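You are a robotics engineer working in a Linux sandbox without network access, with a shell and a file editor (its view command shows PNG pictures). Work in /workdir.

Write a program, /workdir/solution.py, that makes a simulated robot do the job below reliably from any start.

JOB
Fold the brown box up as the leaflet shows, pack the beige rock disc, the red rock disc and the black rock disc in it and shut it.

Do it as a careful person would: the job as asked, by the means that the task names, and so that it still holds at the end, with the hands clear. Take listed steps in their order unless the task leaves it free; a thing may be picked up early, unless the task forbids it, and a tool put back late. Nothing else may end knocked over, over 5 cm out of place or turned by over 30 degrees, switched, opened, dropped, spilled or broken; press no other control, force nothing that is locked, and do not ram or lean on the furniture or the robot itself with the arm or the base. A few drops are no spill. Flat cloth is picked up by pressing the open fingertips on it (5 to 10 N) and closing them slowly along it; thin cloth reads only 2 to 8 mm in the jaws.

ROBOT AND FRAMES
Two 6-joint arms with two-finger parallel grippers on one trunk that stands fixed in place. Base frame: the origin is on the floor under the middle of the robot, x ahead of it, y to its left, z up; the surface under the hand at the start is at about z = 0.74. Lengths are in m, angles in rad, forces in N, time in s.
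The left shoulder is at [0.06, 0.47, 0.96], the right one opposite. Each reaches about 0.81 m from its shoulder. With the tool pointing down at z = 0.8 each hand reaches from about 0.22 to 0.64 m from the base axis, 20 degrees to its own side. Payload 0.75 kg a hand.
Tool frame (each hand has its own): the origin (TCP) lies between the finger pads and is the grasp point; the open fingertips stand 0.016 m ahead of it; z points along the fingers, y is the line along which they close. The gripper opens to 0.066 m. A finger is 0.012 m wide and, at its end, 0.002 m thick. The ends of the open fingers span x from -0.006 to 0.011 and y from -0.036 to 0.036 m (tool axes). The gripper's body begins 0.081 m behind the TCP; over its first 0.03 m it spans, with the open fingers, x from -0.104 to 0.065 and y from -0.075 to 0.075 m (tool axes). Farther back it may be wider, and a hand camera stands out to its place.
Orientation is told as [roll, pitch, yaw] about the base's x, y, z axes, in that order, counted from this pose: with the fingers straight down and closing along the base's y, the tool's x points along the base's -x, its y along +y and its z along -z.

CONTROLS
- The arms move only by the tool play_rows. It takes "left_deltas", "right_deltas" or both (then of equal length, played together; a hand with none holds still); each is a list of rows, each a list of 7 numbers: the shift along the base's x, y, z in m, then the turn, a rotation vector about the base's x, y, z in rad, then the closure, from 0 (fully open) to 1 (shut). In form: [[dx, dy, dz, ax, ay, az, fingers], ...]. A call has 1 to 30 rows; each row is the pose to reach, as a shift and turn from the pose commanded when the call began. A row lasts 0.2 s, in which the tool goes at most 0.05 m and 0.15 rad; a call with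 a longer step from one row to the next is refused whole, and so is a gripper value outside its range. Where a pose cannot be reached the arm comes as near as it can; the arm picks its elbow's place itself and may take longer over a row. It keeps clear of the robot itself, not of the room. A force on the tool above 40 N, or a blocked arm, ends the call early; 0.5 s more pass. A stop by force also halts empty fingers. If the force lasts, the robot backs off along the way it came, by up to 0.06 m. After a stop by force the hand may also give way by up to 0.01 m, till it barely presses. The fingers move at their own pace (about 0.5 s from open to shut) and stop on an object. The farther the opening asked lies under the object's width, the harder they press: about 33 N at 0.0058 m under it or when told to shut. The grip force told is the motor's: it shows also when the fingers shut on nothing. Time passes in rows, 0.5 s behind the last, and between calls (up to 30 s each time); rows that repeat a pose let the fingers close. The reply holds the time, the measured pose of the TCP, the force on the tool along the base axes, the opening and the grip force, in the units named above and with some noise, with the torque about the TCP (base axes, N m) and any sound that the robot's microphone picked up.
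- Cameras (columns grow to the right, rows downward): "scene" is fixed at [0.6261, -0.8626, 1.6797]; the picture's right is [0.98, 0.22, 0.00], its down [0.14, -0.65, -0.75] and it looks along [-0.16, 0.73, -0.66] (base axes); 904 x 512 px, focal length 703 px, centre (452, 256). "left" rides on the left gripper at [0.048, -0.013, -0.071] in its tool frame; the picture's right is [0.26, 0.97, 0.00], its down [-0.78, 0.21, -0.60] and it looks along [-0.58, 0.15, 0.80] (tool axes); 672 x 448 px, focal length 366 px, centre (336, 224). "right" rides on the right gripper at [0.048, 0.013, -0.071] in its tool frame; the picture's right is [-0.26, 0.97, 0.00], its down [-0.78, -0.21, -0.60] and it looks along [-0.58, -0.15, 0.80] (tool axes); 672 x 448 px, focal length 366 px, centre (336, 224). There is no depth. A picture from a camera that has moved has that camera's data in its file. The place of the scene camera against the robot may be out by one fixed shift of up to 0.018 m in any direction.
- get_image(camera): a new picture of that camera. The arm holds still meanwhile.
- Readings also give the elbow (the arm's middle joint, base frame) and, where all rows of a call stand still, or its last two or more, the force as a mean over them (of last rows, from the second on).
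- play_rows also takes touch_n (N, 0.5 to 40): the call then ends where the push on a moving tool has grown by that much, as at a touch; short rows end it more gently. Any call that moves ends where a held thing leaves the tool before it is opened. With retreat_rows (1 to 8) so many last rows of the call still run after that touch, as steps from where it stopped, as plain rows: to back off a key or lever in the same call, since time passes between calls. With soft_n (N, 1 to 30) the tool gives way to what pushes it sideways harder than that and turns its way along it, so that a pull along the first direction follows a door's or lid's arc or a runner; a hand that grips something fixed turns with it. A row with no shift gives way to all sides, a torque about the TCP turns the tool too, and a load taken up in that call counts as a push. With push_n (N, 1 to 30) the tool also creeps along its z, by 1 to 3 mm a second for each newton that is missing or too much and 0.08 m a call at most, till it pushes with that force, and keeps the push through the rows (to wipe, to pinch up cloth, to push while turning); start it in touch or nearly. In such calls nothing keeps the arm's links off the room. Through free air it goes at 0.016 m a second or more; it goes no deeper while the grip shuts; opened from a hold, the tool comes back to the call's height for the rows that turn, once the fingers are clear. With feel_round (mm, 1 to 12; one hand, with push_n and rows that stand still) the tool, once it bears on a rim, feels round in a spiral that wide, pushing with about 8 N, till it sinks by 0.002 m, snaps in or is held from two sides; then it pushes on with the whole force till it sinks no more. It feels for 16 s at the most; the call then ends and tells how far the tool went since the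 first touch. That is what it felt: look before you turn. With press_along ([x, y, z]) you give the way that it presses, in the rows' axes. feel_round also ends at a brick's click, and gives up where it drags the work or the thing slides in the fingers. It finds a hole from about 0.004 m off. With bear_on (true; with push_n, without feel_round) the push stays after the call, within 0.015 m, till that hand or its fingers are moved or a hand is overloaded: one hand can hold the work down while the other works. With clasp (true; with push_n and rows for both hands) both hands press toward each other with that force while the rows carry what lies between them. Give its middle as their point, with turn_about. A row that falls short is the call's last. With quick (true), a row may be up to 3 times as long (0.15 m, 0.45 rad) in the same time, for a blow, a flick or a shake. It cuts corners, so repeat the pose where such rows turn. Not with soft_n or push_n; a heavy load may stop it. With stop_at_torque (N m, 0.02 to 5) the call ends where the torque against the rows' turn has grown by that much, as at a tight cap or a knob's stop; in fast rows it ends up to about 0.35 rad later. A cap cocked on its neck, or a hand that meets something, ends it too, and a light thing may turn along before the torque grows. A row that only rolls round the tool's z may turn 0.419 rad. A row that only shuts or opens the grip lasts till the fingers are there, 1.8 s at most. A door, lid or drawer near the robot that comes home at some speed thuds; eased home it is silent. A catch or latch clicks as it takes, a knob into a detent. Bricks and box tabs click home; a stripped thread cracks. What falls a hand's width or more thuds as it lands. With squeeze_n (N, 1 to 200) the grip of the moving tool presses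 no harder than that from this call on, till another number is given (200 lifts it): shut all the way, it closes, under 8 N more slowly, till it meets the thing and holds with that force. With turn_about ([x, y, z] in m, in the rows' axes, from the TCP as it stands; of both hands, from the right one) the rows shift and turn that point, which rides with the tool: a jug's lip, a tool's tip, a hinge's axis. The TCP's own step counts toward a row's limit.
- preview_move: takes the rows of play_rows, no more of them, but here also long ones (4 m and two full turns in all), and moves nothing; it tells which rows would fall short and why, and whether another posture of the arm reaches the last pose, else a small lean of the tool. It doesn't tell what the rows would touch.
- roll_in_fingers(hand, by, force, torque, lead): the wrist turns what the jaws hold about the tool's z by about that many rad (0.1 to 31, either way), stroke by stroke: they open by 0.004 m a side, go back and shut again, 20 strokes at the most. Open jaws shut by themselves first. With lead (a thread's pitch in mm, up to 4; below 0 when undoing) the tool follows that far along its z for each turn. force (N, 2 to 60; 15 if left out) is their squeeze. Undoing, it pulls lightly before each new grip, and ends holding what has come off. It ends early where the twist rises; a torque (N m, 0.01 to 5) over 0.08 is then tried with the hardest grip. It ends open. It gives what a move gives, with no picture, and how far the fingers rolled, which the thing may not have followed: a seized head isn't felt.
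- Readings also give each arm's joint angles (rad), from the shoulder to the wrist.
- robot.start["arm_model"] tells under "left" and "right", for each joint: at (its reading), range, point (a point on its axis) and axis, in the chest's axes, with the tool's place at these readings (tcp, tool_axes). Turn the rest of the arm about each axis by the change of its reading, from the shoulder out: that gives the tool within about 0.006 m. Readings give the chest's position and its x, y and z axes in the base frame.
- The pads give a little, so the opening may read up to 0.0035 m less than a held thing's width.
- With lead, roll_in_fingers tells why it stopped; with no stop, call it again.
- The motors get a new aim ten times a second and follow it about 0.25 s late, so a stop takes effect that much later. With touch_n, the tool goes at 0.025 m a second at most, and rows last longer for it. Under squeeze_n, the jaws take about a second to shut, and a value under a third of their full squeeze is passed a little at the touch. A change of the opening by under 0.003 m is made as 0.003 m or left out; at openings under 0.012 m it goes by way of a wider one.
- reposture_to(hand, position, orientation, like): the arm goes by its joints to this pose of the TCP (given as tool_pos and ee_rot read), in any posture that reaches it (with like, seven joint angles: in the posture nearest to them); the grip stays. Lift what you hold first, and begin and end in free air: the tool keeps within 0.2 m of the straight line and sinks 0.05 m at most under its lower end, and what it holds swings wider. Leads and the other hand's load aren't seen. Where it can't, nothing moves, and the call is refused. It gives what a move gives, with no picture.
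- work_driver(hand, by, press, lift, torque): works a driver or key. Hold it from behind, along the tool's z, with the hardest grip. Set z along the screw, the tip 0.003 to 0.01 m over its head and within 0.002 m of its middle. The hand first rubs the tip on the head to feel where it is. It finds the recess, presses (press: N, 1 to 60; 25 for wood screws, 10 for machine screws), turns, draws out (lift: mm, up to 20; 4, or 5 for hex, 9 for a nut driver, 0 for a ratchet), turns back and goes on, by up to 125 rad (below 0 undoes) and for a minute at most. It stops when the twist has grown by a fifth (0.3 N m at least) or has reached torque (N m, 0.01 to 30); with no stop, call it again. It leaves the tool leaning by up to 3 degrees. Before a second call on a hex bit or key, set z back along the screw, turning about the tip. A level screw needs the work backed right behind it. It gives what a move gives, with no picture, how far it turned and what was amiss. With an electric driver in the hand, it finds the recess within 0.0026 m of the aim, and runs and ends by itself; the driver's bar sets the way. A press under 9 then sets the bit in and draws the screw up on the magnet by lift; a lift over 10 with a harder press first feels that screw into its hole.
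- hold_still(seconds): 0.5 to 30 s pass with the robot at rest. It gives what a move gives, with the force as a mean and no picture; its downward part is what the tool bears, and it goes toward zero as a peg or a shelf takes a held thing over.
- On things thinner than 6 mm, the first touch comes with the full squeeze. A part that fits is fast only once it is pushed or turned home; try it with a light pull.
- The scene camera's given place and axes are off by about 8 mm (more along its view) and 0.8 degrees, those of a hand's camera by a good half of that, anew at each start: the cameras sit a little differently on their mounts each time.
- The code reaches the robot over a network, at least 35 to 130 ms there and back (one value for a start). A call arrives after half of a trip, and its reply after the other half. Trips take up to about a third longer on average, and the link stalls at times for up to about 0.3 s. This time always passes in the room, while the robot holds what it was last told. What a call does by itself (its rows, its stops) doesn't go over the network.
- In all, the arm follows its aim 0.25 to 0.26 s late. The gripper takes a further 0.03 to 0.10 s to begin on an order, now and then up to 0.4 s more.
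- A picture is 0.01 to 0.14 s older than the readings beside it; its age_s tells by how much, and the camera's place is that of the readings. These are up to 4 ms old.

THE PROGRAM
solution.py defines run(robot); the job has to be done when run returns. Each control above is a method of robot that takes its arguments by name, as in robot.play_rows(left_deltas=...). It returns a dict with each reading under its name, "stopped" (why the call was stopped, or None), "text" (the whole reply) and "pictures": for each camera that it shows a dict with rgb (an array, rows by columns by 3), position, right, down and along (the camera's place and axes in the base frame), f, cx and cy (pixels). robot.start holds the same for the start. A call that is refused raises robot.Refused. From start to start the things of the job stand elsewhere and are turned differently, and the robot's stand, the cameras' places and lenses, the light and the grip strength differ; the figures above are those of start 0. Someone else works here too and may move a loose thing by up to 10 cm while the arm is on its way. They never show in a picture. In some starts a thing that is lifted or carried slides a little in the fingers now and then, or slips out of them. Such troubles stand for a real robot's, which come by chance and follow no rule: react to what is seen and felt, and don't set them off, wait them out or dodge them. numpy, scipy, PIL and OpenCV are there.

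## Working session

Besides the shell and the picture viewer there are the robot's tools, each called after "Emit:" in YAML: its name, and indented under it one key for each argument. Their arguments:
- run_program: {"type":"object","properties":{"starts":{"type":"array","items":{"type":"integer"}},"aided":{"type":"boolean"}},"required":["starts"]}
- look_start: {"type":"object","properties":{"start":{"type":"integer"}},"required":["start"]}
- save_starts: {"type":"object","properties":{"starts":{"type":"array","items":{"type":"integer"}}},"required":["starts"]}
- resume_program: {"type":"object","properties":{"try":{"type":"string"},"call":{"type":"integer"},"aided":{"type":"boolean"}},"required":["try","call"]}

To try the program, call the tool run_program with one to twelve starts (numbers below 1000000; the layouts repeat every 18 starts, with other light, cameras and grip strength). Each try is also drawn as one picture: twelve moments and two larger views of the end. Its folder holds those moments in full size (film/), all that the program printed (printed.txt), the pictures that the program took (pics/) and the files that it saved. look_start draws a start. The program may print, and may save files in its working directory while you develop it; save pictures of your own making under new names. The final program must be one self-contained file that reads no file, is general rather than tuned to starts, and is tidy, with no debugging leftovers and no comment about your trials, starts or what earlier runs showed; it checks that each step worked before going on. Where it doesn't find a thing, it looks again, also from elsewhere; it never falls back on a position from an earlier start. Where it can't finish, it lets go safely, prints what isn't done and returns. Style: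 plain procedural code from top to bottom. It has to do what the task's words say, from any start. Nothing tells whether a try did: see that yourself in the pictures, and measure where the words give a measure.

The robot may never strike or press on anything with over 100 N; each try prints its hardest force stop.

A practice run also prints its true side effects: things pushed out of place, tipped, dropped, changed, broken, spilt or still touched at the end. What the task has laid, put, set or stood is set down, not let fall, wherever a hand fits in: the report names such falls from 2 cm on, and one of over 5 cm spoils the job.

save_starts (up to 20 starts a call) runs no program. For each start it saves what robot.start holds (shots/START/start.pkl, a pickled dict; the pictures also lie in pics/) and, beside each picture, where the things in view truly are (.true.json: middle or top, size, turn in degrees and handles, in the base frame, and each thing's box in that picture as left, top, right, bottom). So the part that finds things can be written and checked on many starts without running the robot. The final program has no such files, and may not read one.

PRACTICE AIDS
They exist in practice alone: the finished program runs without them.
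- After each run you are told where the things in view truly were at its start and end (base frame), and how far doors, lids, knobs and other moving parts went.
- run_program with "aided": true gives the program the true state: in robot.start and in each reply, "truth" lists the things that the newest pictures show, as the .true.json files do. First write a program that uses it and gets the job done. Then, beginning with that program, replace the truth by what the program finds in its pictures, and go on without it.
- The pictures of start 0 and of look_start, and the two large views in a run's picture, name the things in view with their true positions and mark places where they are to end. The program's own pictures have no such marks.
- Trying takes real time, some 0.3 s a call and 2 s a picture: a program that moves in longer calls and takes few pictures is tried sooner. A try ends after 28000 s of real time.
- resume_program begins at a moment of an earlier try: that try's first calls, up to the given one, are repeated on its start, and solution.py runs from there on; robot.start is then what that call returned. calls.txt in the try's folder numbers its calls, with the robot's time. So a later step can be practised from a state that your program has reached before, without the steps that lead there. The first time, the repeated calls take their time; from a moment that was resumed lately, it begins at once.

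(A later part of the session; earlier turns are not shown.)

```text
truly, at the start (base frame, m): brown box middle [0.314, 0.094, 0.741], turned -55.0 degrees; rock disc middle [0.495, -0.156, 0.753], turned -60.0 degrees; brown box inside top [0.315, 0.095, 0.743], turned -55.0 degrees; rock disc middle [0.552, -0.099, 0.753], turned -45.0 degrees; rock disc middle [0.608, -0.043, 0.753], turned -30.0 degrees; brown box back wall middle [0.382, 0.142, 0.741], turned to -0.0 degrees (shut 90.0, open 0.0); brown box left back ear middle [0.313, 0.238, 0.741], turned to 0.0 degrees (shut 90.0, open 0.0); brown box left side middle [0.245, 0.19, 0.741], turned to 0.0 degrees (shut 90.0, open 0.0); brown box lid middle [0.445, 0.188, 0.741], turned to -0.0 degrees (shut 90.0, open 0.0); brown box left lid wing middle [0.385, 0.277, 0.741], turned to 0.0 degrees (shut 90.0, open 0.0); brown box front wall middle [0.246, 0.046, 0.741], turned to -0.0 degrees (shut 90.0, open 0.0); brown box left front ear middle [0.176, 0.141, 0.741], turned to -0.0 degrees (shut 90.0, open 0.0); brown box wall top middle [0.226, 0.031, 0.741], turned to -0.0 degrees (shut 90.0, open 0.0); brown box right back ear middle [0.45, 0.046, 0.741], turned to 0.0 degrees (shut 90.0, open 0.0); brown box right side middle [0.383, -0.002, 0.741], turned to 0.0 degrees (shut 90.0, open 0.0); brown box inner wall middle [0.206, 0.017, 0.741], turned to 0.0 degrees (shut 90.0, open 0.0)
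truly, at the end (base frame, m): brown box middle [0.32, 0.081, 0.741], turned -24.0 degrees; brown box inside top [0.321, 0.083, 0.743], turned -24.0 degrees; brown box back wall middle [0.346, 0.138, 0.763], turned to 87.2 degrees (shut 90.0, open 0.0); brown box lid middle [0.323, 0.088, 0.782], turned to 95.3 degrees (shut 90.0, open 0.0); brown box left lid wing middle [0.238, 0.123, 0.766], turned to 89.9 degrees (shut 90.0, open 0.0); brown box left side middle [0.232, 0.12, 0.763], turned to 90.4 degrees (shut 90.0, open 0.0); disc box leaflet middle [0.701, 0.346, 0.873], turned -46.0 degrees; brown box right lid wing middle [0.407, 0.049, 0.766], turned to 88.6 degrees (shut 90.0, open 0.0); brown box wall top middle [0.297, 0.028, 0.784], turned to 91.5 degrees (shut 90.0, open 0.0); brown box left front ear middle [0.233, 0.056, 0.763], turned to 89.5 degrees (shut 90.0, open 0.0); brown box right side middle [0.409, 0.042, 0.763], turned to 89.8 degrees (shut 90.0, open 0.0)
truly, parts that move: brown box back wall turns from 90 (shut) to 0 (open) degrees: -0 at the start, -1.1 to 90.6 on the way, 87.2 at the end; brown box left back ear turns from 90 (shut) to 0 (open) degrees: 0 at the start, -43.1 to 151.2 on the way, 89.4 at the end; brown box left side turns from 90 (shut) to 0 (open) degrees: 0 at the start, 0 to 152 on the way, 90.4 at the end; brown box lid turns from 90 (shut) to 0 (open) degrees: -0 at the start, -0 to 95.3 on the way, 95.3 at the end; brown box left lid wing turns from 90 (shut) to 0 (open) degrees: 0 at the start, -2.4 to 164.9 on the way, 89.9 at the end; brown box front wall turns from 90 (shut) to 0 (open) degrees: -0 at the start, -1.7 to 90.5 on the way, 89.3 at the end; brown box left front ear turns from 90 (shut) to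 0 (open) degrees: -0 at the start, -42.6 to 147.6 on the way, 89.5 at the end; brown box wall top turns from 90 (shut) to 0 (open) degrees: -0 at the start, -0.2 to 98.2 on the way, 91.5 at the end
The box is folded, packed and shut.

start 481: the program ran to its end; ended at 916 s after 448 calls; force stops 0; side effects: none; picture: runs/163_start481/film.png
truly, at the start (base frame, m): brown box middle [0.374, 0.08, 0.741], turned -28.0 degrees; rock disc middle [0.608, -0.094, 0.753], turned 174.0 degrees; brown box inside top [0.375, 0.081, 0.743], turned -28.0 degrees; rock disc middle [0.62, -0.173, 0.753], turned -171.0 degrees; rock disc middle [0.632, -0.252, 0.753], turned -156.0 degrees; brown box left side middle [0.27, 0.136, 0.741], turned to 0.0 degrees (shut 90.0, open 0.0); brown box back wall middle [0.413, 0.153, 0.741], turned to -0.0 degrees (shut 90.0, open 0.0); brown box front wall middle [0.334, 0.007, 0.741], turned to -0.0 degrees (shut 90.0, open 0.0); brown box left back ear middle [0.309, 0.209, 0.741], turned to 0.0 degrees (shut 90.0, open 0.0); brown box wall top middle [0.323, -0.015, 0.741], turned to -0.0 degrees (shut 90.0, open 0.0); brown box left front ear middle [0.23, 0.061, 0.741], turned to -0.0 degrees (shut 90.0, open 0.0); brown box inner wall middle [0.311, -0.037, 0.741], turned to -0.0 degrees (shut 90.0, open 0.0); brown box right side middle [0.478, 0.024, 0.741], turned to 0.0 degrees (shut 90.0, open 0.0); brown box lid middle [0.45, 0.222, 0.741], turned to -0.0 degrees (shut 90.0, open 0.0); brown box left lid wing middle [0.357, 0.275, 0.741], turned to 0.0 degrees (shut 90.0, open 0.0); brown box right back ear middle [0.517, 0.097, 0.741], turned to 0.0 degrees (shut 90.0, open 0.0)
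truly, at the end (base frame, m): brown box middle [0.321, 0.091, 0.741], turned -22.0 degrees; brown box inside top [0.322, 0.093, 0.743], turned -22.0 degrees; brown box back wall middle [0.344, 0.15, 0.763], turned to 87.1 degrees (shut 90.0, open 0.0); brown box lid middle [0.324, 0.098, 0.783], turned to 94.2 degrees (shut 90.0, open 0.0); brown box left lid wing middle [0.237, 0.13, 0.767], turned to 90.2 degrees (shut 90.0, open 0.0); brown box left side middle [0.231, 0.128, 0.763], turned to 90.0 degrees (shut 90.0, open 0.0); brown box right lid wing middle [0.408, 0.061, 0.767], turned to 90.3 degrees (shut 90.0, open 0.0); brown box wall top middle [0.299, 0.037, 0.784], turned to 92.0 degrees (shut 90.0, open 0.0); brown box left front ear middle [0.235, 0.063, 0.763], turned to 89.5 degrees (shut 90.0, open 0.0); brown box right side middle [0.41, 0.055, 0.763], turned to 89.7 degrees (shut 90.0, open 0.0); brown box lid flap middle [0.302, 0.045, 0.765], turned to 85.3 degrees (shut 90.0, open 0.0); brown box inner wall middle [0.3, 0.041, 0.763], turned to 87.1 degrees (shut 90.0, open 0.0)
truly, parts that move: brown box left side turns from 90 (shut) to 0 (open) degrees: 0 at the start, 0 to 149.8 on the way, 90 at the end; brown box back wall turns from 90 (shut) to 0 (open) degrees: -0 at the start, -0.3 to 90.6 on the way, 87.1 at the end; brown box front wall turns from 90 (shut) to 0 (open) degrees: -0 at the start, -1.4 to 90.6 on the way, 89.3 at the end; brown box left back ear turns from 90 (shut) to 0 (open) degrees: 0 at the start, -34.8 to 151 on the way, 89.3 at the end; brown box wall top turns from 90 (shut) to 0 (open) degrees: -0 at the start, -0.2 to 98.3 on the way, 92 at the end; brown box left front ear turns from 90 (shut) to 0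 (open) degrees: -0 at the start, -34.2 to 147.1 on the way, 89.5 at the end; brown box inner wall turns from 90 (shut) to 0 (open) degrees: -0 at the start, -0 to 109.3 on the way, 87.1 at the end; brown box right side turns from 90 (shut) to 0 (open) degrees: 0 at the start, 0 to 154.3 on the way, 89.7 at the end
The box is folded, packed and shut.

start 484: the program ran to its end; ended at 1486 s after 659 calls; force stops 6, the hardest at 43 N; side effects: none; picture: runs/163_start484/film.png
truly, at the start (base frame, m): brown box middle [0.324, 0.105, 0.741], turned -54.0 degrees; rock disc middle [0.413, -0.121, 0.753], turned -152.0 degrees; brown box inside top [0.325, 0.106, 0.743], turned -54.0 degrees; rock disc middle [0.467, -0.179, 0.753], turned -137.0 degrees; rock disc middle [0.521, -0.238, 0.753], turned -122.0 degrees; brown box back wall middle [0.391, 0.154, 0.741], turned to -0.0 degrees (shut 90.0, open 0.0); brown box lid middle [0.455, 0.199, 0.741], turned to -0.0 degrees (shut 90.0, open 0.0); brown box left back ear middle [0.322, 0.249, 0.741], turned to 0.0 degrees (shut 90.0, open 0.0); brown box right back ear middle [0.46, 0.058, 0.741], turned to 0.0 degrees (shut 90.0, open 0.0); brown box left lid wing middle [0.394, 0.288, 0.741], turned to 0.0 degrees (shut 90.0, open 0.0); brown box left side middle [0.255, 0.201, 0.741], turned to 0.0 degrees (shut 90.0, open 0.0); brown box right lid wing middle [0.52, 0.114, 0.741], turned to 0.0 degrees (shut 90.0, open 0.0); brown box right side middle [0.393, 0.009, 0.741], turned to 0.0 degrees (shut 90.0, open 0.0); brown box lid flap middle [0.514, 0.243, 0.741], turned to 0.0 degrees (shut 90.0, open 0.0); brown box front wall middle [0.257, 0.056, 0.741], turned to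 -0.0 degrees (shut 90.0, open 0.0); brown box wall top middle [0.236, 0.041, 0.741], turned to -0.0 degrees (shut 90.0, open 0.0)
truly, at the end (base frame, m): brown box middle [0.293, 0.062, 0.741], turned -22.0 degrees; rock disc middle [0.259, 0.115, 0.752], turned 175.0 degrees; brown box inside top [0.294, 0.064, 0.743], turned -22.0 degrees; rock disc middle [0.36, 0.074, 0.752], turned -103.0 degrees; rock disc middle [0.313, 0.096, 0.752], turned -84.0 degrees; brown box lid flap middle [0.326, 0.142, 0.891], turned to 83.0 degrees (shut 90.0, open 0.0); brown box left lid wing middle [0.237, 0.173, 0.835], turned to 81.4 degrees (shut 90.0, open 0.0); brown box lid middle [0.33, 0.151, 0.831], turned to 33.2 degrees (shut 90.0, open 0.0); brown box right lid wing middle [0.41, 0.101, 0.835], turned to 85.6 degrees (shut 90.0, open 0.0); brown box left back ear middle [0.249, 0.143, 0.763], turned to 89.5 degrees (shut 90.0, open 0.0); brown box back wall middle [0.322, 0.132, 0.758], turned to 49.8 degrees (shut 90.0, open 0.0); disc tray middle [0.468, -0.179, 0.744], turned -137.0 degrees; brown box right back ear middle [0.383, 0.09, 0.763], turned to 86.6 degrees (shut 90.0, open 0.0); brown box left side middle [0.204, 0.099, 0.763], turned to 90.8 degrees (shut 90.0, open 0.0)
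truly, parts that move: brown box back wall turns from 90 (shut) to 0 (open) degrees: -0 at the start, -0.4 to 91.1 on the way, 49.8 at the end; brown box lid turns from 90 (shut) to 0 (open) degrees: -0 at the start, -0 to 65.4 on the way, 33.2 at the end; brown box left back ear turns from 90 (shut) to 0 (open) degrees: 0 at the start, -54.7 to 152.7 on the way, 89.5 at the end; brown box right back ear turns from 90 (shut) to 0 (open) degrees: 0 at the start, -51.5 to 152.5 on the way, 86.6 at the end; brown box left lid wing turns from 90 (shut) to 0 (open) degrees: 0 at the start, 0 to 132.3 on the way, 81.4 at the end; brown box left side turns from 90 (shut) to 0 (open) degrees: 0 at the start, 0 to 155.1 on the way, 90.8 at the end; brown box right lid wing turns from 90 (shut) to 0 (open) degrees: 0 at the start, -0.8 to 117.1 on the way, 85.6 at the end; brown box right side turns from 90 (shut) to 0 (open) degrees: 0 at the start, 0 to 154.9 on the way, 89.8 at the end
Trouble while shutting the box: stopped in row 8 (left hand): the force on the tool passed its limit at 43 N (the readings are from after the stop); the commanded pose is now the measured one
Trouble while shutting the box: stopped in row 7 (left hand): the force on the tool passed its limit at 40 N (the readings are from after the stop); the commanded pose is now the measured one
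Trouble while shutting the box: stopped in row 7 (left hand): the force on the tool passed its limit at 41 N (the readings are from after the stop); the commanded pose is now the measured one
Trouble while shutting the box: stopped in row 8 (left hand): the force on the tool passed its limit at 40 N (the readings are from after the stop); the commanded pose is now the measured one
Trouble while shutting the box: stopped in row 7 (left hand): the force on the tool passed its limit at 40 N (the readings are from after the stop); the commanded pose is now the measured one
Trouble while shutting the box: stopped in row 7 (left hand): the force on the tool passed its limit at 40 N (the readings are from after the stop); the commanded pose is now the measured one
Not done: shutting the box
```

```bash
cd /workdir; cmp solution.py dev/final_v4.py && echo same; wc solution.py; ls runs/163_start484 runs/163_start484/film; tail -60 runs/163_start484/calls.txt | cut -c1-260; cat runs/163_start484/printed.txt
```

```text
same
 1794 11511 83518 solution.py
runs/163_start484:
calls.txt
film
film.png
pics
printed.txt
solution.py

runs/163_start484/film:
00_0s.png
01_179s.png
02_426s.png
03_623s.png
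04_776s.png
05_869s.png
06_970s.png
07_1094s.png
08_1164s.png
09_1302s.png
10_1396s.png
11_1486s.png
600 1341.7 s play_rows
601 1342.7 s play_rows
602 1343.7 s play_rows
603 1345.8 s play_rows
604 1349.5 s play_rows
605 1351.2 s play_rows
606 1357.8 s play_rows
607 1362.9 s play_rows
608 1364.5 s play_rows
609 1367.1 s play_rows
610 1371.1 s play_rows
611 1373.0 s play_rows
612 1374.1 s hold_still
613 1375.3 s play_rows
614 1376.5 s play_rows
615 1378.5 s play_rows
616 1379.9 s play_rows
617 1380.7 s reposture_to
618 1384.9 s play_rows
619 1386.7 s play_rows
620 1388.3 s play_rows
621 1389.1 s reposture_to
622 1392.3 s play_rows
623 1395.6 s play_rows
624 1395.7 s get_image
625 1395.8 s get_image
626 1411.2 s get_image
627 1415.5 s play_rows
628 1417.1 s play_rows
629 1418.9 s play_rows
630 1420.9 s play_rows
631 1423.7 s play_rows
632 1423.8 s get_image
633 1423.9 s get_image
634 1424.4 s get_image
635 1430.8 s play_rows
636 1434.5 s play_rows
637 1435.5 s play_rows
638 1436.4 s play_rows
639 1437.4 s play_rows
640 1439.6 s play_rows
641 1443.3 s play_rows
642 1444.9 s play_rows
643 1451.5 s play_rows
644 1456.5 s play_rows
645 1458.1 s play_rows
646 1460.7 s play_rows
647 1464.7 s play_rows
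648 1466.6 s play_rows
649 1467.7 s hold_still
650 1468.9 s play_rows
651 1470.1 s play_rows
652 1472.1 s play_rows
653 1473.5 s play_rows
654 1474.3 s reposture_to
655 1478.5 s play_rows
656 1480.5 s play_rows
657 1482.1 s play_rows
658 1482.9 s reposture_to
659 1486.1 s play_rows
Trouble while shutting the box: stopped in row 8 (left hand): the force on the tool passed its limit at 43 N (the readings are from after the stop); the commanded pose is now the measured one
Trouble while shutting the box: stopped in row 7 (left hand): the force on the tool passed its limit at 40 N (the readings are from after the stop); the commanded pose is now the measured one
Trouble while shutting the box: stopped in row 7 (left hand): the force on the tool passed its limit at 41 N (the readings are from after the stop); the commanded pose is now the measured one
Trouble while shutting the box: stopped in row 8 (left hand): the force on the tool passed its limit at 40 N (the readings are from after the stop); the commanded pose is now the measured one
Trouble while shutting the box: stopped in row 7 (left hand): the force on the tool passed its limit at 40 N (the readings are from after the stop); the commanded pose is now the measured one
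Trouble while shutting the box: stopped in row 7 (left hand): the force on the tool passed its limit at 40 N (the readings are from after the stop); the commanded pose is now the measured one
Not done: shutting the box
```

View /workdir/runs/163_start484/film.png

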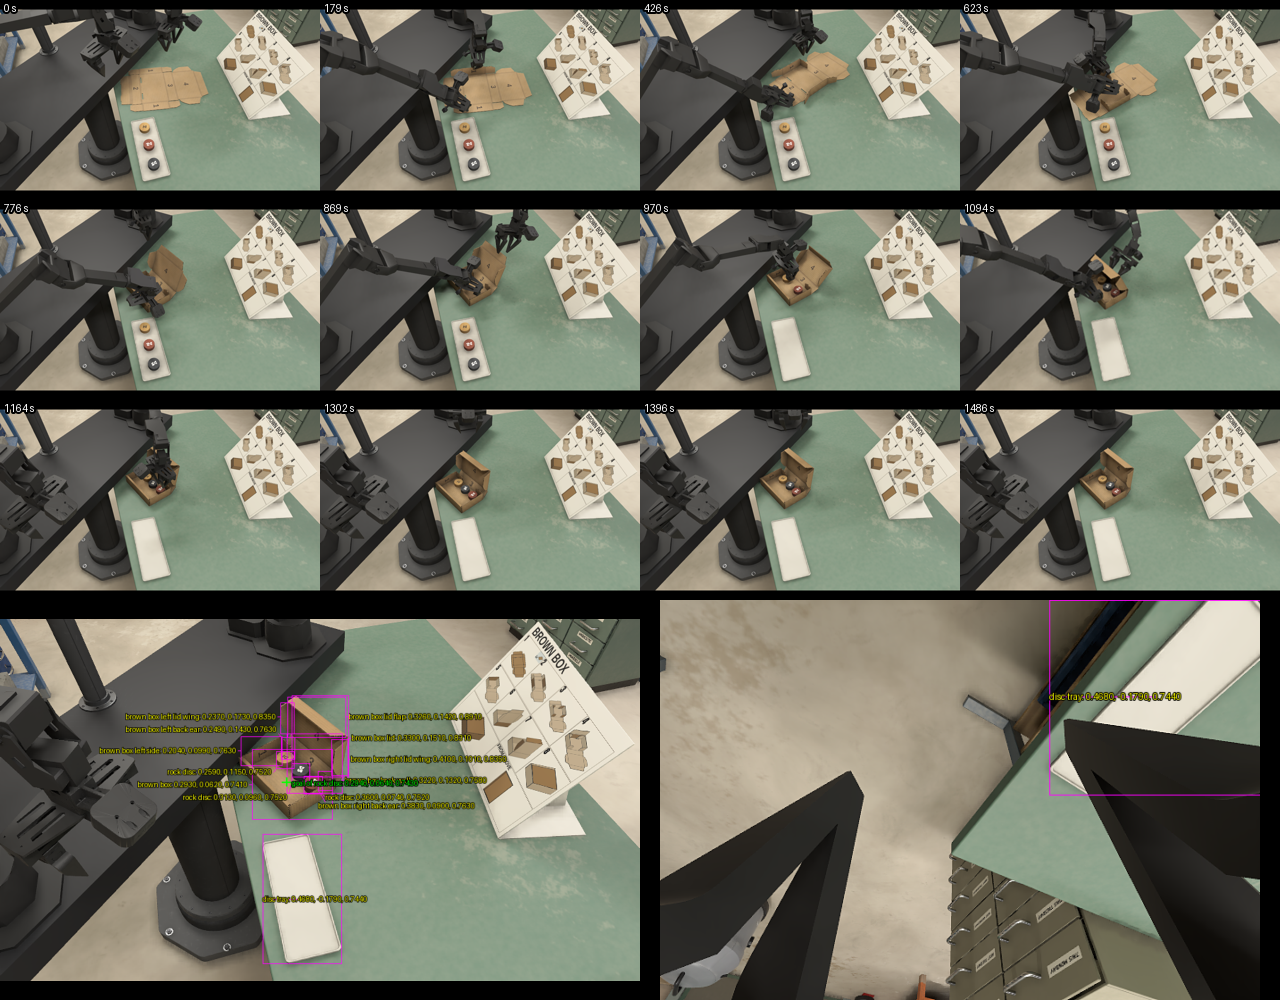

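View /workdir/runs/163_start481/film.png

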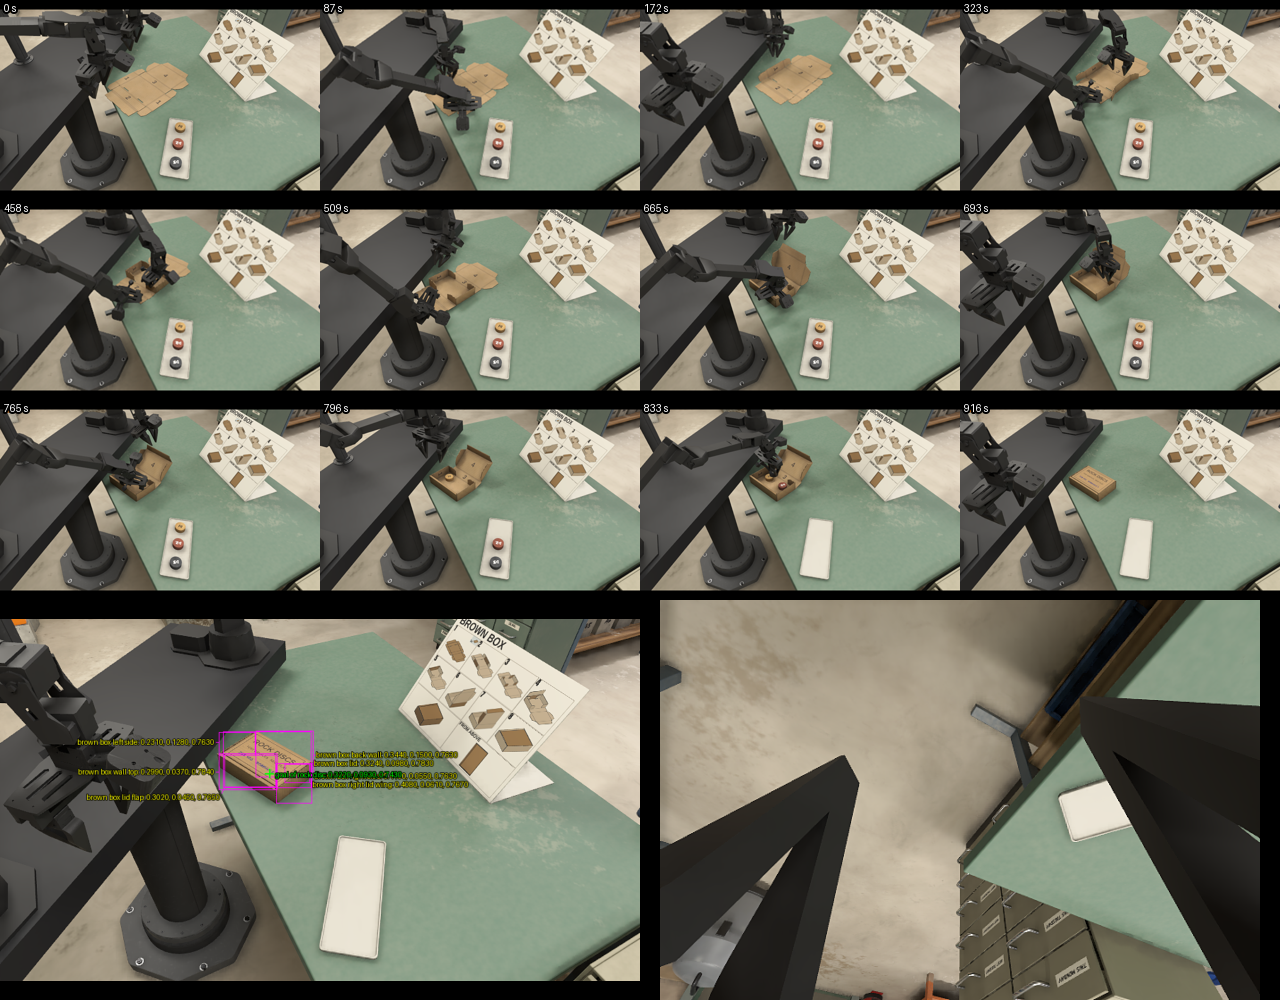

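```bash
cd /workdir; cat src/7_pack.py
```

```text
# ---------------------------------------------------------------- packing and shutting

DISCS = ('beige', 'red', 'black')
LOOKOUTS = ((0.58, -0.2), (0.56, -0.03), (0.43, -0.1), (0.43, -0.27), (0.55, -0.36), (0.68, -0.15), (0.3, -0.15), (0.52, 0.1))
SEATS = np.array([(-48, 22), (-32, 29), (48, 22), (0, 12), (4, -15), (55, -12), (-55, -12)])


def on_disc(foot, azimuth, tilt, s, up=0):
    """Pose in which the jaws take a disc low down by its rim, or so many mm above that."""
    R = axes(lean(azimuth, tilt), s * heading(azimuth + 90))
    return foot + (UP * (3 + 4 * sin(tilt) + up) + heading(azimuth) * 6 * sin(tilt) / cos(tilt)) * 1e-3 - R @ TIP, R


def in_box(foot):
    return (abs(to_box(foot)[:2]) < [96, 61]).all()


def disc_pictures():
    """Pictures into the box, by the scene camera with the right arm here and there, and from all over the table."""
    if S['lifted']:
        overlook('right', from_box([0, 0, 0]), 0.3)
        yield picture('right')
    yield picture('scene')
    park('right')
    yield picture('scene')
    for spot in LOOKOUTS:
        overlook('right', np.r_[spot, TABLE], 0.3 - 0.01 * S['tries'])
        yield picture('right')


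def find_disc(colour):
    """Looks until a disc shows, and notes the others that do. If it does not show, it is where it was last seen or put."""
    sought = {name for name in DISCS if name == colour or name not in S['discs'] or not in_box(S['discs'][name])}
    for pic in disc_pictures():
        feet = {name: foot for name in sought if (foot := spot_disc(pic, name)) is not None}
        S['discs'].update(feet)
        if colour in feet:
            break
    if colour not in S['discs']:
        raise Trouble(f'the {colour} disc is not to be seen')
    return S['discs'][colour]


def pack_disc(colour, distance):
    """Looks at a disc again from a distance, takes it and sets it down in the box.

    If that fails, its place is no longer known.
    """
    def taking(tilt, s, azimuth, veer, up=0):
        return on_disc(foot, outward + veer, tilt, s, up)

    def laying(tilt, s, azimuth, veer, up=0):
        return on_disc(from_box([*seat, CARD]), np.degrees(S['place'][2]) + azimuth, tilt, s, up)

    def viewing(*way):
        return shifted(taking(*way, 5), -distance * taking(*way)[1][:, 2])

    def to_others(points, radii, enough):
        return min([enough] + [(np.linalg.norm(points - other, axis=-1) - radii).min() for other in others])

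    def cost(tilt, s, azimuth, veer):
        free = to_others(on_hand(taking(tilt, s, azimuth, veer), BALLS) - UP * 0.009, BALLS[:, 3], 0.03)
        return 0.02 * tilt + 0.005 * abs(azimuth - 90) + 0.01 * abs(veer) - 100 * free

    def held():
        return 36 < opening('right') < 45

    foot, others = S['discs'][colour], [other for name, other in S['discs'].items() if name != colour]
    outward = np.degrees(np.arctan2(foot[1] + JOINT_POINTS[1, 1], foot[0] - JOINT_POINTS[1, 0]))
    seat = max(SEATS, key=lambda seat: (to_others(from_box([*seat, CARD]), 0, 0.046), from_box([*seat, 0])[0] > DECK + 0.1))
    way = choose('right', product(range(15, 51, 5), (1, -1), (90, 100, 110), range(-60, 61, 20)),
                 lambda *way: [viewing(*way), taking(*way), taking(*way, 70), laying(*way, 70), laying(*way)], cost)
    travel('right', viewing(*way), 64, 85)
    seen = spot_disc(picture('right'), colour)
    del S['discs'][colour]
    if seen is None or np.linalg.norm(seen - foot) > 0.025:
        S['in vain'].append((colour, foot))
        return park('right')
    foot = seen
    move('right', taking(*way, 25))
    move('right', taking(*way), 10)
    grip('right', 28)
    if held():
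        S['lifted'].add(colour)
        drive({'right': route('right', laying(*way, 55), 80)})
        learn('right', 0.5 * joint_error('right'))
    if held():
        look(free=False)
        move('right', laying(*way, 55))
        move('right', laying(*way, -1), 7)
    if held():
        S['discs'][colour] = from_box([*seat, CARD])
    lift('right', max(75 - tip('right')[2], 0), min(opening('right') + 9, OPEN))
    if colour not in S['discs']:
        park('right')


def pack():
    S['in vain'] = []
    for colour in DISCS:
        distances = [0.055, 0.055, 0.07, 0.085, 0.06, 0.1]
        while not in_box(find_disc(colour)):
            if not distances:
                raise Trouble(f'the {colour} disc cannot be packed')
            pack_disc(colour, distances.pop(0))


def on_lid(s, back, lid, tilt, short, off=0):
    """Pose with the fingertips on the outside of the lid, so many mm short of its front edge."""
    R, t = folded({'back': back, 'lid': lid})['lid']
    point = R @ [-25, 218 - short, -HALF - off] + t + np.array([0, cos(tilt), sin(tilt)]) * np.clip((180 - back - lid) / 5, 0, 4)
    return at(point, axes(lean(90, tilt), [s, 0, 0]))


def reach_lid(keys):
    """Brings the left hand behind the lid and takes that along the keys; returns which way round the hand is."""
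    keys = blend(keys, [3, 3, 3, 5, 3])
    s, = choose('left', [(1,), (-1,)], lambda s: [on_lid(s, *key) for key in keys[::2]],
                lambda s: 0.5 * (box_axes()[:, 1] @ on_lid(s, *keys[-1])[1][:, 0] > 0))
    travel('left', shifted(on_lid(s, *keys[0]), box_axes() @ [0, 0.04, 0.02]), 50, 150)
    move('left', on_lid(s, *keys[0]))
    drive({'left': [on_lid(s, *key) for key in keys]})
    return s


def tuck_flap():
    """The left hand draws the lid over; the right holds the box, then turns the flap in so that it passes the rim.

    The left hand first pushes near the hinge: that stands the back wall up, so that the wings clear the back ears.
    """
    def at_rim(s, y, z, tilt=25):
        return at([45, y, z], axes(lean(90, tilt), [s, 0, 0]))

    r, = choose('right', [(1,), (-1,)], lambda s: [at_rim(s, -55, z, 35) for z in (47, 77)],
                lambda s: 0.5 * (at_rim(s, -55, 47, 35)[1][2, 0] > 0))
    travel('right', at_rim(r, -55, 59, 35), 50, 80)
    trim('right')
    press('right', at_rim(r, -55, 47, 35), 10)
    if S['tries'] and S['folds']['flap'] < 40:
        roll_flap(130)
    back, lid = S['folds']['back'], S['folds']['lid']
    bent = np.clip(lid + 8, 36, 56)
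    s = reach_lid([(back, lid, -40, 30, 12), (max(back, 33), max(lid, 36), -40, 30, 3), (max(back, 55), bent, -40, 108, 1),
                   (90, bent, -40, 111, 0), (90, bent, -40, 108, -2), (90, max(bent, 46), -30, 55, 0),
                   (90, 56, -25, 22, 0), (90, 56, -25, 22, 0)])
    drive({'right': [S['aim']['right']] * 2 + [at_rim(r, *key) for key in ((-60, 53, 34), (-72, 57, 33), (-84, 60, 30))]})
    drive({'left': [row(on_lid(s, 90, *key), None, 1) for key in blend([(56, -25, 22), (61, -40, 24), (61, -40, 24)], 2)],
           'right': [at_rim(r, -84, 60, tilt) for tilt in (29, 28, 27, 26, 25)]})
    learn('right', 0.5 * joint_error('right'))
    way_in = blend([(-84, 60), (-66, 57)] + [(-49.5 + min(S['tries'], 2), 52)] * 4, 3)
    drive({'right': [row(at_rim(r, *key), None, np.array([0, 4, 0])) for key in way_in]})
    drive({'left': [row(on_lid(s, 90, angle, -40, short), None, np.array([0, -1.5, -3]))
                    for angle, short in blend([(61, 24), (69, 20), (77, 20), (77, 20)], 2)]})
    drive({'right': [at_rim(r, y, 52) for y in (-52, -54, -56, -56)]})
    if tool('left')[0][2] > S['aim']['left'][0][2] + 0.0035:
        raise Trouble('the flap does not pass the rim')
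    drive({'right': [at_rim(r, *key) for key in ((-59, 54), (-66, 56), (-80, 62), (-100, 85))]})
    return s


def shut():
    if spare('lid', S['place'])[0] < -5:
        settle('lid')
    park('left')
    back, lid = S['folds']['back'], S['folds']['lid']
    s = tuck_flap() if back + lid < 150 else reach_lid([(back, lid, -40, 22, 12), (90, 77, -40, 22, 0)])
    drive({'left': [row(on_lid(s, 90, a, -40, 22), None, 5) for a in (79, 81, 83, 85, 87, 90, 90, 90)]})
    lift('left')
    for hand in HANDS:
        park(hand)
    wait(5)
    S['folds'].update(LID_STAGES[-1])
    look(others=LID_STAGES)
    park('left')
    if S['folds']['back'] + S['folds']['lid'] < 171:
        raise Trouble('the lid did not stay shut')


# ---------------------------------------------------------------- the job

def find_blank():
    """Looks for the flat blank with the scene camera, then with the left hand's: there first, then over the table.

    Its outline is nearly the same both ways round; its front is the end that lies toward the robot.
    """
    yaws = range(-134, 46, 2)
    for place in [search_box(picture('scene'), yaws)[1], *np.array([(0.35, 0.15, 0), (0.5, 0.3, 0), (0.45, -0.05, 0)])]:
        S['place'] = place
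        overlook('left', from_box([0, 40, 0]), 0.4)
        fit, S['place'] = search_box(picture('left'), yaws)
        if fit > 0.45:
            return
    raise Trouble('the blank is not to be seen')


def survey():
    """Finds the flat blank, and uses it as a pattern to calibrate the arms and cameras."""
    for hand in HANDS:
        park(hand)
    find_blank()
    pics, chance = [], np.random.default_rng(S['tries'])
    for hand in HANDS:
        views = 0
        for _ in range(2000):
            pose = vantage(hand, from_box([0, chance.uniform(0, 100), 0]), chance.uniform(0.2, 0.32),
                           chance.uniform(-1.2, 1.2) + 0.55 - 0.35 * SIDE[hand], chance.uniform(-0.6, 0.6),
                           chance.uniform(-0.4, 0.7))
            ends = pose[0] - np.outer([0, 0.15], pose[1][:, 2])
            if pose[0][2] < TABLE + 0.08 or ends[:, 0].min() < 0.27 or to_box(ends)[:, 1].max() > 150:
                continue
            if min(min(room(hand, p) for p in between(S['aim'][hand], pose, 0.03)), room(hand, pose)) < 1:
                continue
            move(hand, pose, 35)
            learn(hand, 0.35 * joint_error(hand))
            pics.append(picture(hand))
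            views += 1
            if views == 7:
                break
        park(hand)
    pics.append(picture('scene'))
    calibrate(pics)
    for hand in HANDS:
        S['aim'][hand] = forward(hand, inverse(hand, S['aim'][hand])[0] + S['calibration'][hand][:6])[:2]
        S['bent'][hand] = inverse(hand, S['aim'][hand])[0]
    map_table(pics[-1])


def succeeds(title, action, *arguments):
    try:
        action(*arguments)
        return True
    except (Trouble, S['robot'].Refused, np.linalg.LinAlgError) as trouble:
        print(f'Trouble while {title}: {trouble}')
        return False


def let_go(hand):
    take_stock(hand)
    gripping = S['reading'][hand + '_finger_force'] > 2 or opening(hand) < 20
    drive({hand: [row(S['aim'][hand], min(opening(hand) + 16 * gripping, OPEN))] * 3}, 200)


def back_out(hand, ahead):
    take_stock(hand)
    pose = S['aim'][hand]
    if pose[0][2] < TABLE + 0.2:
        move(hand, shifted(pose, [ahead, 0, ahead] - 0.06 * pose[1][:, 2]))
    park(hand)


def withdraw():
    """Lets go of everything and takes both hands up and away."""
    wait(0.5)
    for hand in HANDS:
        succeeds('letting go', let_go, hand)
    for hand in HANDS:
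        for ahead in (0, 0.02, 0.04):
            if succeeds('backing out', back_out, hand, ahead):
                break


def begin(robot):
    S.clear()
    S.update(robot=robot, reading=robot.start, clicks=0, tries=0, green={}, folds=dict.fromkeys(HINGES, 0.), adrift=set(),
             place=np.array([0.35, 0.1, 0]), top=np.zeros(MAP_SIZE, np.uint8), things=np.zeros(MAP_SIZE, np.uint8),
             discs={}, lifted=set(), aim={}, bent={}, command={},
             calibration={'left': np.zeros(12), 'right': np.zeros(12), 'scene': np.zeros(6)},
             width=dict.fromkeys(HANDS, OPEN), bias=dict.fromkeys(HANDS, np.zeros(6)), sense=dict.fromkeys(HANDS, np.zeros(6)))
    lose_commands()
    for hand in HANDS:
        take_stock(hand)


# The steps, each with the hinges that it may move and the states in which it may leave them if it is broken off.
SIDE_HINGES = [name for name in HINGES if name in HANDS or 'ear' in name]
LID_HINGES = ['back', 'lid', 'flap', 'left wing', 'right wing']
FRONT_STAGES = [{'front': a, 'top': b, 'inner': c} for a, b, c in ((30, 0, 0), (52, 35, 65), (89, 70, 107))]
BACK_STAGES = [{'back': a, 'lid': b} for a, b in ((20, 0), (45, 0), (43, 25))]
LID_STAGES = [{'back': a, 'lid': b, 'flap': c} for a, b, c in ((45, 30, 62), (55, 50, 62), (85, 68, 62), (88, 91, 87))]
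STEPS = (('finding the blank', survey, [], []),
         ('folding the sides', fold_sides, SIDE_HINGES, []),
         ('folding the ears', fold_ears, SIDE_HINGES, []),
         ('folding the front wall', fold_front, SIDE_HINGES + ['front'], FRONT_STAGES),
         ('folding the back wall', fold_back, LID_HINGES, BACK_STAGES),
         ('folding the wings and the flap', fold_lid, LID_HINGES, []),
         ('packing the discs', pack, LID_HINGES, []),
         ('shutting the box', shut, LID_HINGES, LID_STAGES))


def take_up(step, loose, stages):
    S['loose'] = loose
    if loose:
        look(free=S['tries'] > 0, others=stages if S['tries'] else [])
    step()


def run(robot):
    begin(robot)
    for index, (title, *step) in enumerate(STEPS):
        for tries in range(6):
            S['tries'] = tries
            if succeeds(title, take_up, *step):
                break
            withdraw()
        else:
            print('Not done: ' + ', '.join(undone[0] for undone in STEPS[index:]))
            return
    print('The box is folded, packed and shut.')
```

```bash
cd /workdir; cat dev/build.py; echo ------; cat dev/quiet.py; echo ------; cat dev/x8.py; echo ------; cat dev/x11.py; ls dev src
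```

```text
import glob,sys
src=''.join(open(f).read() for f in sorted(glob.glob('/workdir/src/[0-9]_*.py')))
open('/workdir/dev/sol.py','w').write(src)
if len(sys.argv)>1:
    tail='' if sys.argv[1]=='final' else '\n\n'+open('/workdir/dev/tail.py').read()+'\n'+'\n'.join(sys.argv[2:])+'\n'
    open('/workdir/solution.py','w').write(src.rstrip('\n')+'\n'+tail)
------
import builtins
_log=open('log.txt','w')
def print(*a,**k):
    k.pop('file',None); k.pop('flush',None)
    builtins.print(*a,**k,file=_log,flush=True); t=' '.join(map(str,a))
    if t.startswith(('Trouble','TROUBLE','END','Not done','The box')): builtins.print(D['n'],t[:150])
------
_drive=drive
def drive(paths,squeeze=None):
    try:
        _drive(paths,squeeze)
    finally:
        st=[f.name for f in traceback.extract_stack()]; who=st[-2]
        if who in ('tuck_flap','shut','reach_lid') or ('tuck_flap' in st and who=='press'):
            D['truth']={}; picture('scene'); pl,f=true_state(); F=D.setdefault('F',{}); F.update(f); keep=S['place']
            if pl is None:
                b=D['truth'].get('brown box'); pl=keep if b is None else np.r_[b['centre'][:2],keep[2]]
            slid=np.r_[to_box(from_box([0,0,0],pl))[:2],np.degrees(pl[2]-keep[2])]; S['place']=pl
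            R,t=folded(F)['flap']
            print('  ',D['n'],who,[F.get(k) for k in ('back','lid','flap')],'slid',slid,'edge',(R@[0,252.5,-HALF]+t)[1:],*[x for h in paths for x in (h[0],tip(h),(np.array(S['reading'][h+'_ft_force'])@box_axes()).round())])
            S['place']=keep
        if 'bite_side' in st and who in ('press','bite_side') and S['folds']['left']<6: note('left','bite')
------
_drive=drive
def state(who):
    D['truth']={}; picture('scene'); pl,f=true_state(); F=D.setdefault('F',{}); F.update(f); keep=S['place']
    if pl is None:
        b=D['truth'].get('brown box'); pl=D['pl'] if b is None else np.r_[b['centre'][:2],D['pl'][2]]
    D['pl']=pl; pl=pl+D.setdefault('off',(keep-pl)*[1,1,0])
    slid=np.r_[to_box(from_box([0,0,0],pl))[:2],np.degrees(pl[2]-keep[2])]; S['place']=pl
    R,t=folded(F)['flap']; e=(R@[0,252.5,-HALF]+t)[1:]
    print('  ',D['n'],who,[F.get(k) for k in ('back','lid','flap')],'slid',slid,'edge',e,*[x for h in HANDS for x in (h[0],tip(h)[1:],(np.array(S['reading'][h+'_ft_force'])@box_axes()).round()[1:])],'dz %.1f'%((tool('left')[0][2]-S['aim']['left'][0][2])*1e3))
    S['place']=keep
def drive(paths,squeeze=None):
    st=[f.name for f in traceback.extract_stack()]; who=st[-2]
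    _drive(paths,squeeze)
    if who=='tuck_flap':
        D['k']=D.get('k',0)+1
        if D['k']>2: state(who)
    elif 'tuck_flap' in st and who=='press': D['k']=0; state(who)
D['first']=7
dev:
__pycache__
a.log
b.log
beige.py
boxm.py
build.py
discpics.pkl
discscores.pkl
discscores1.pkl
discscores2.pkl
dry.py
dry2.py
dry3.py
dry4.py
fields.pkl
final_v1.py
final_v2.py
final_v3.py
final_v4.py
kin.py
lay.pkl
lib.py
lk.py
maps.pkl
ops.py
peek.py
planes.pkl
pnp.pkl
quiet.py
rect.py
regions.pkl
regions2.pkl
sheet.py
sol.py
sol_frozen.py
sol_old.py
st.py
t1.py
t100.py
t101.py
t102.py
t103.py
t104.py
t105.py
t2.py
t20.py
t21.py
t3.py
t30.py
t31.py
t32.py
t4.py
t40.py
t41.py
t420.py
t421.py
t422.py
t423.py
t424.py
t425.py
t426.py
t427.py
t428.py
t429.py
t430.py
t5.py
t50.py
t51.py
t52.py
t53.py
t6.py
t60.py
t61.py
t7.py
t70.py
t71.py
t72.py
t73.py
t74.py
t75.log
t75.py
t76.py
t77.py
t78.py
t79.py
t8.py
t80.py
t81.py
t82.py
t83.py
t84.py
t85.py
t86.py
t87.py
t9.py
t90.py
t91.py
t92.py
t93.py
t94.py
t95.py
t96.py
t97.py
t98.py
t99.py
tail.py
x1.py
x10.py
x11.py
x11a.py
x1a.py
x2.py
x2a.py
x3.py
x3a.py
x4a.py
x5.py
x6.py
x7.py
x8.py
x9.py
x9b.py

src:
0_head.py
1_arm.py
2_box.py
3_sight.py
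4_look.py
5_move.py
6_fold.py
7_pack.py
```

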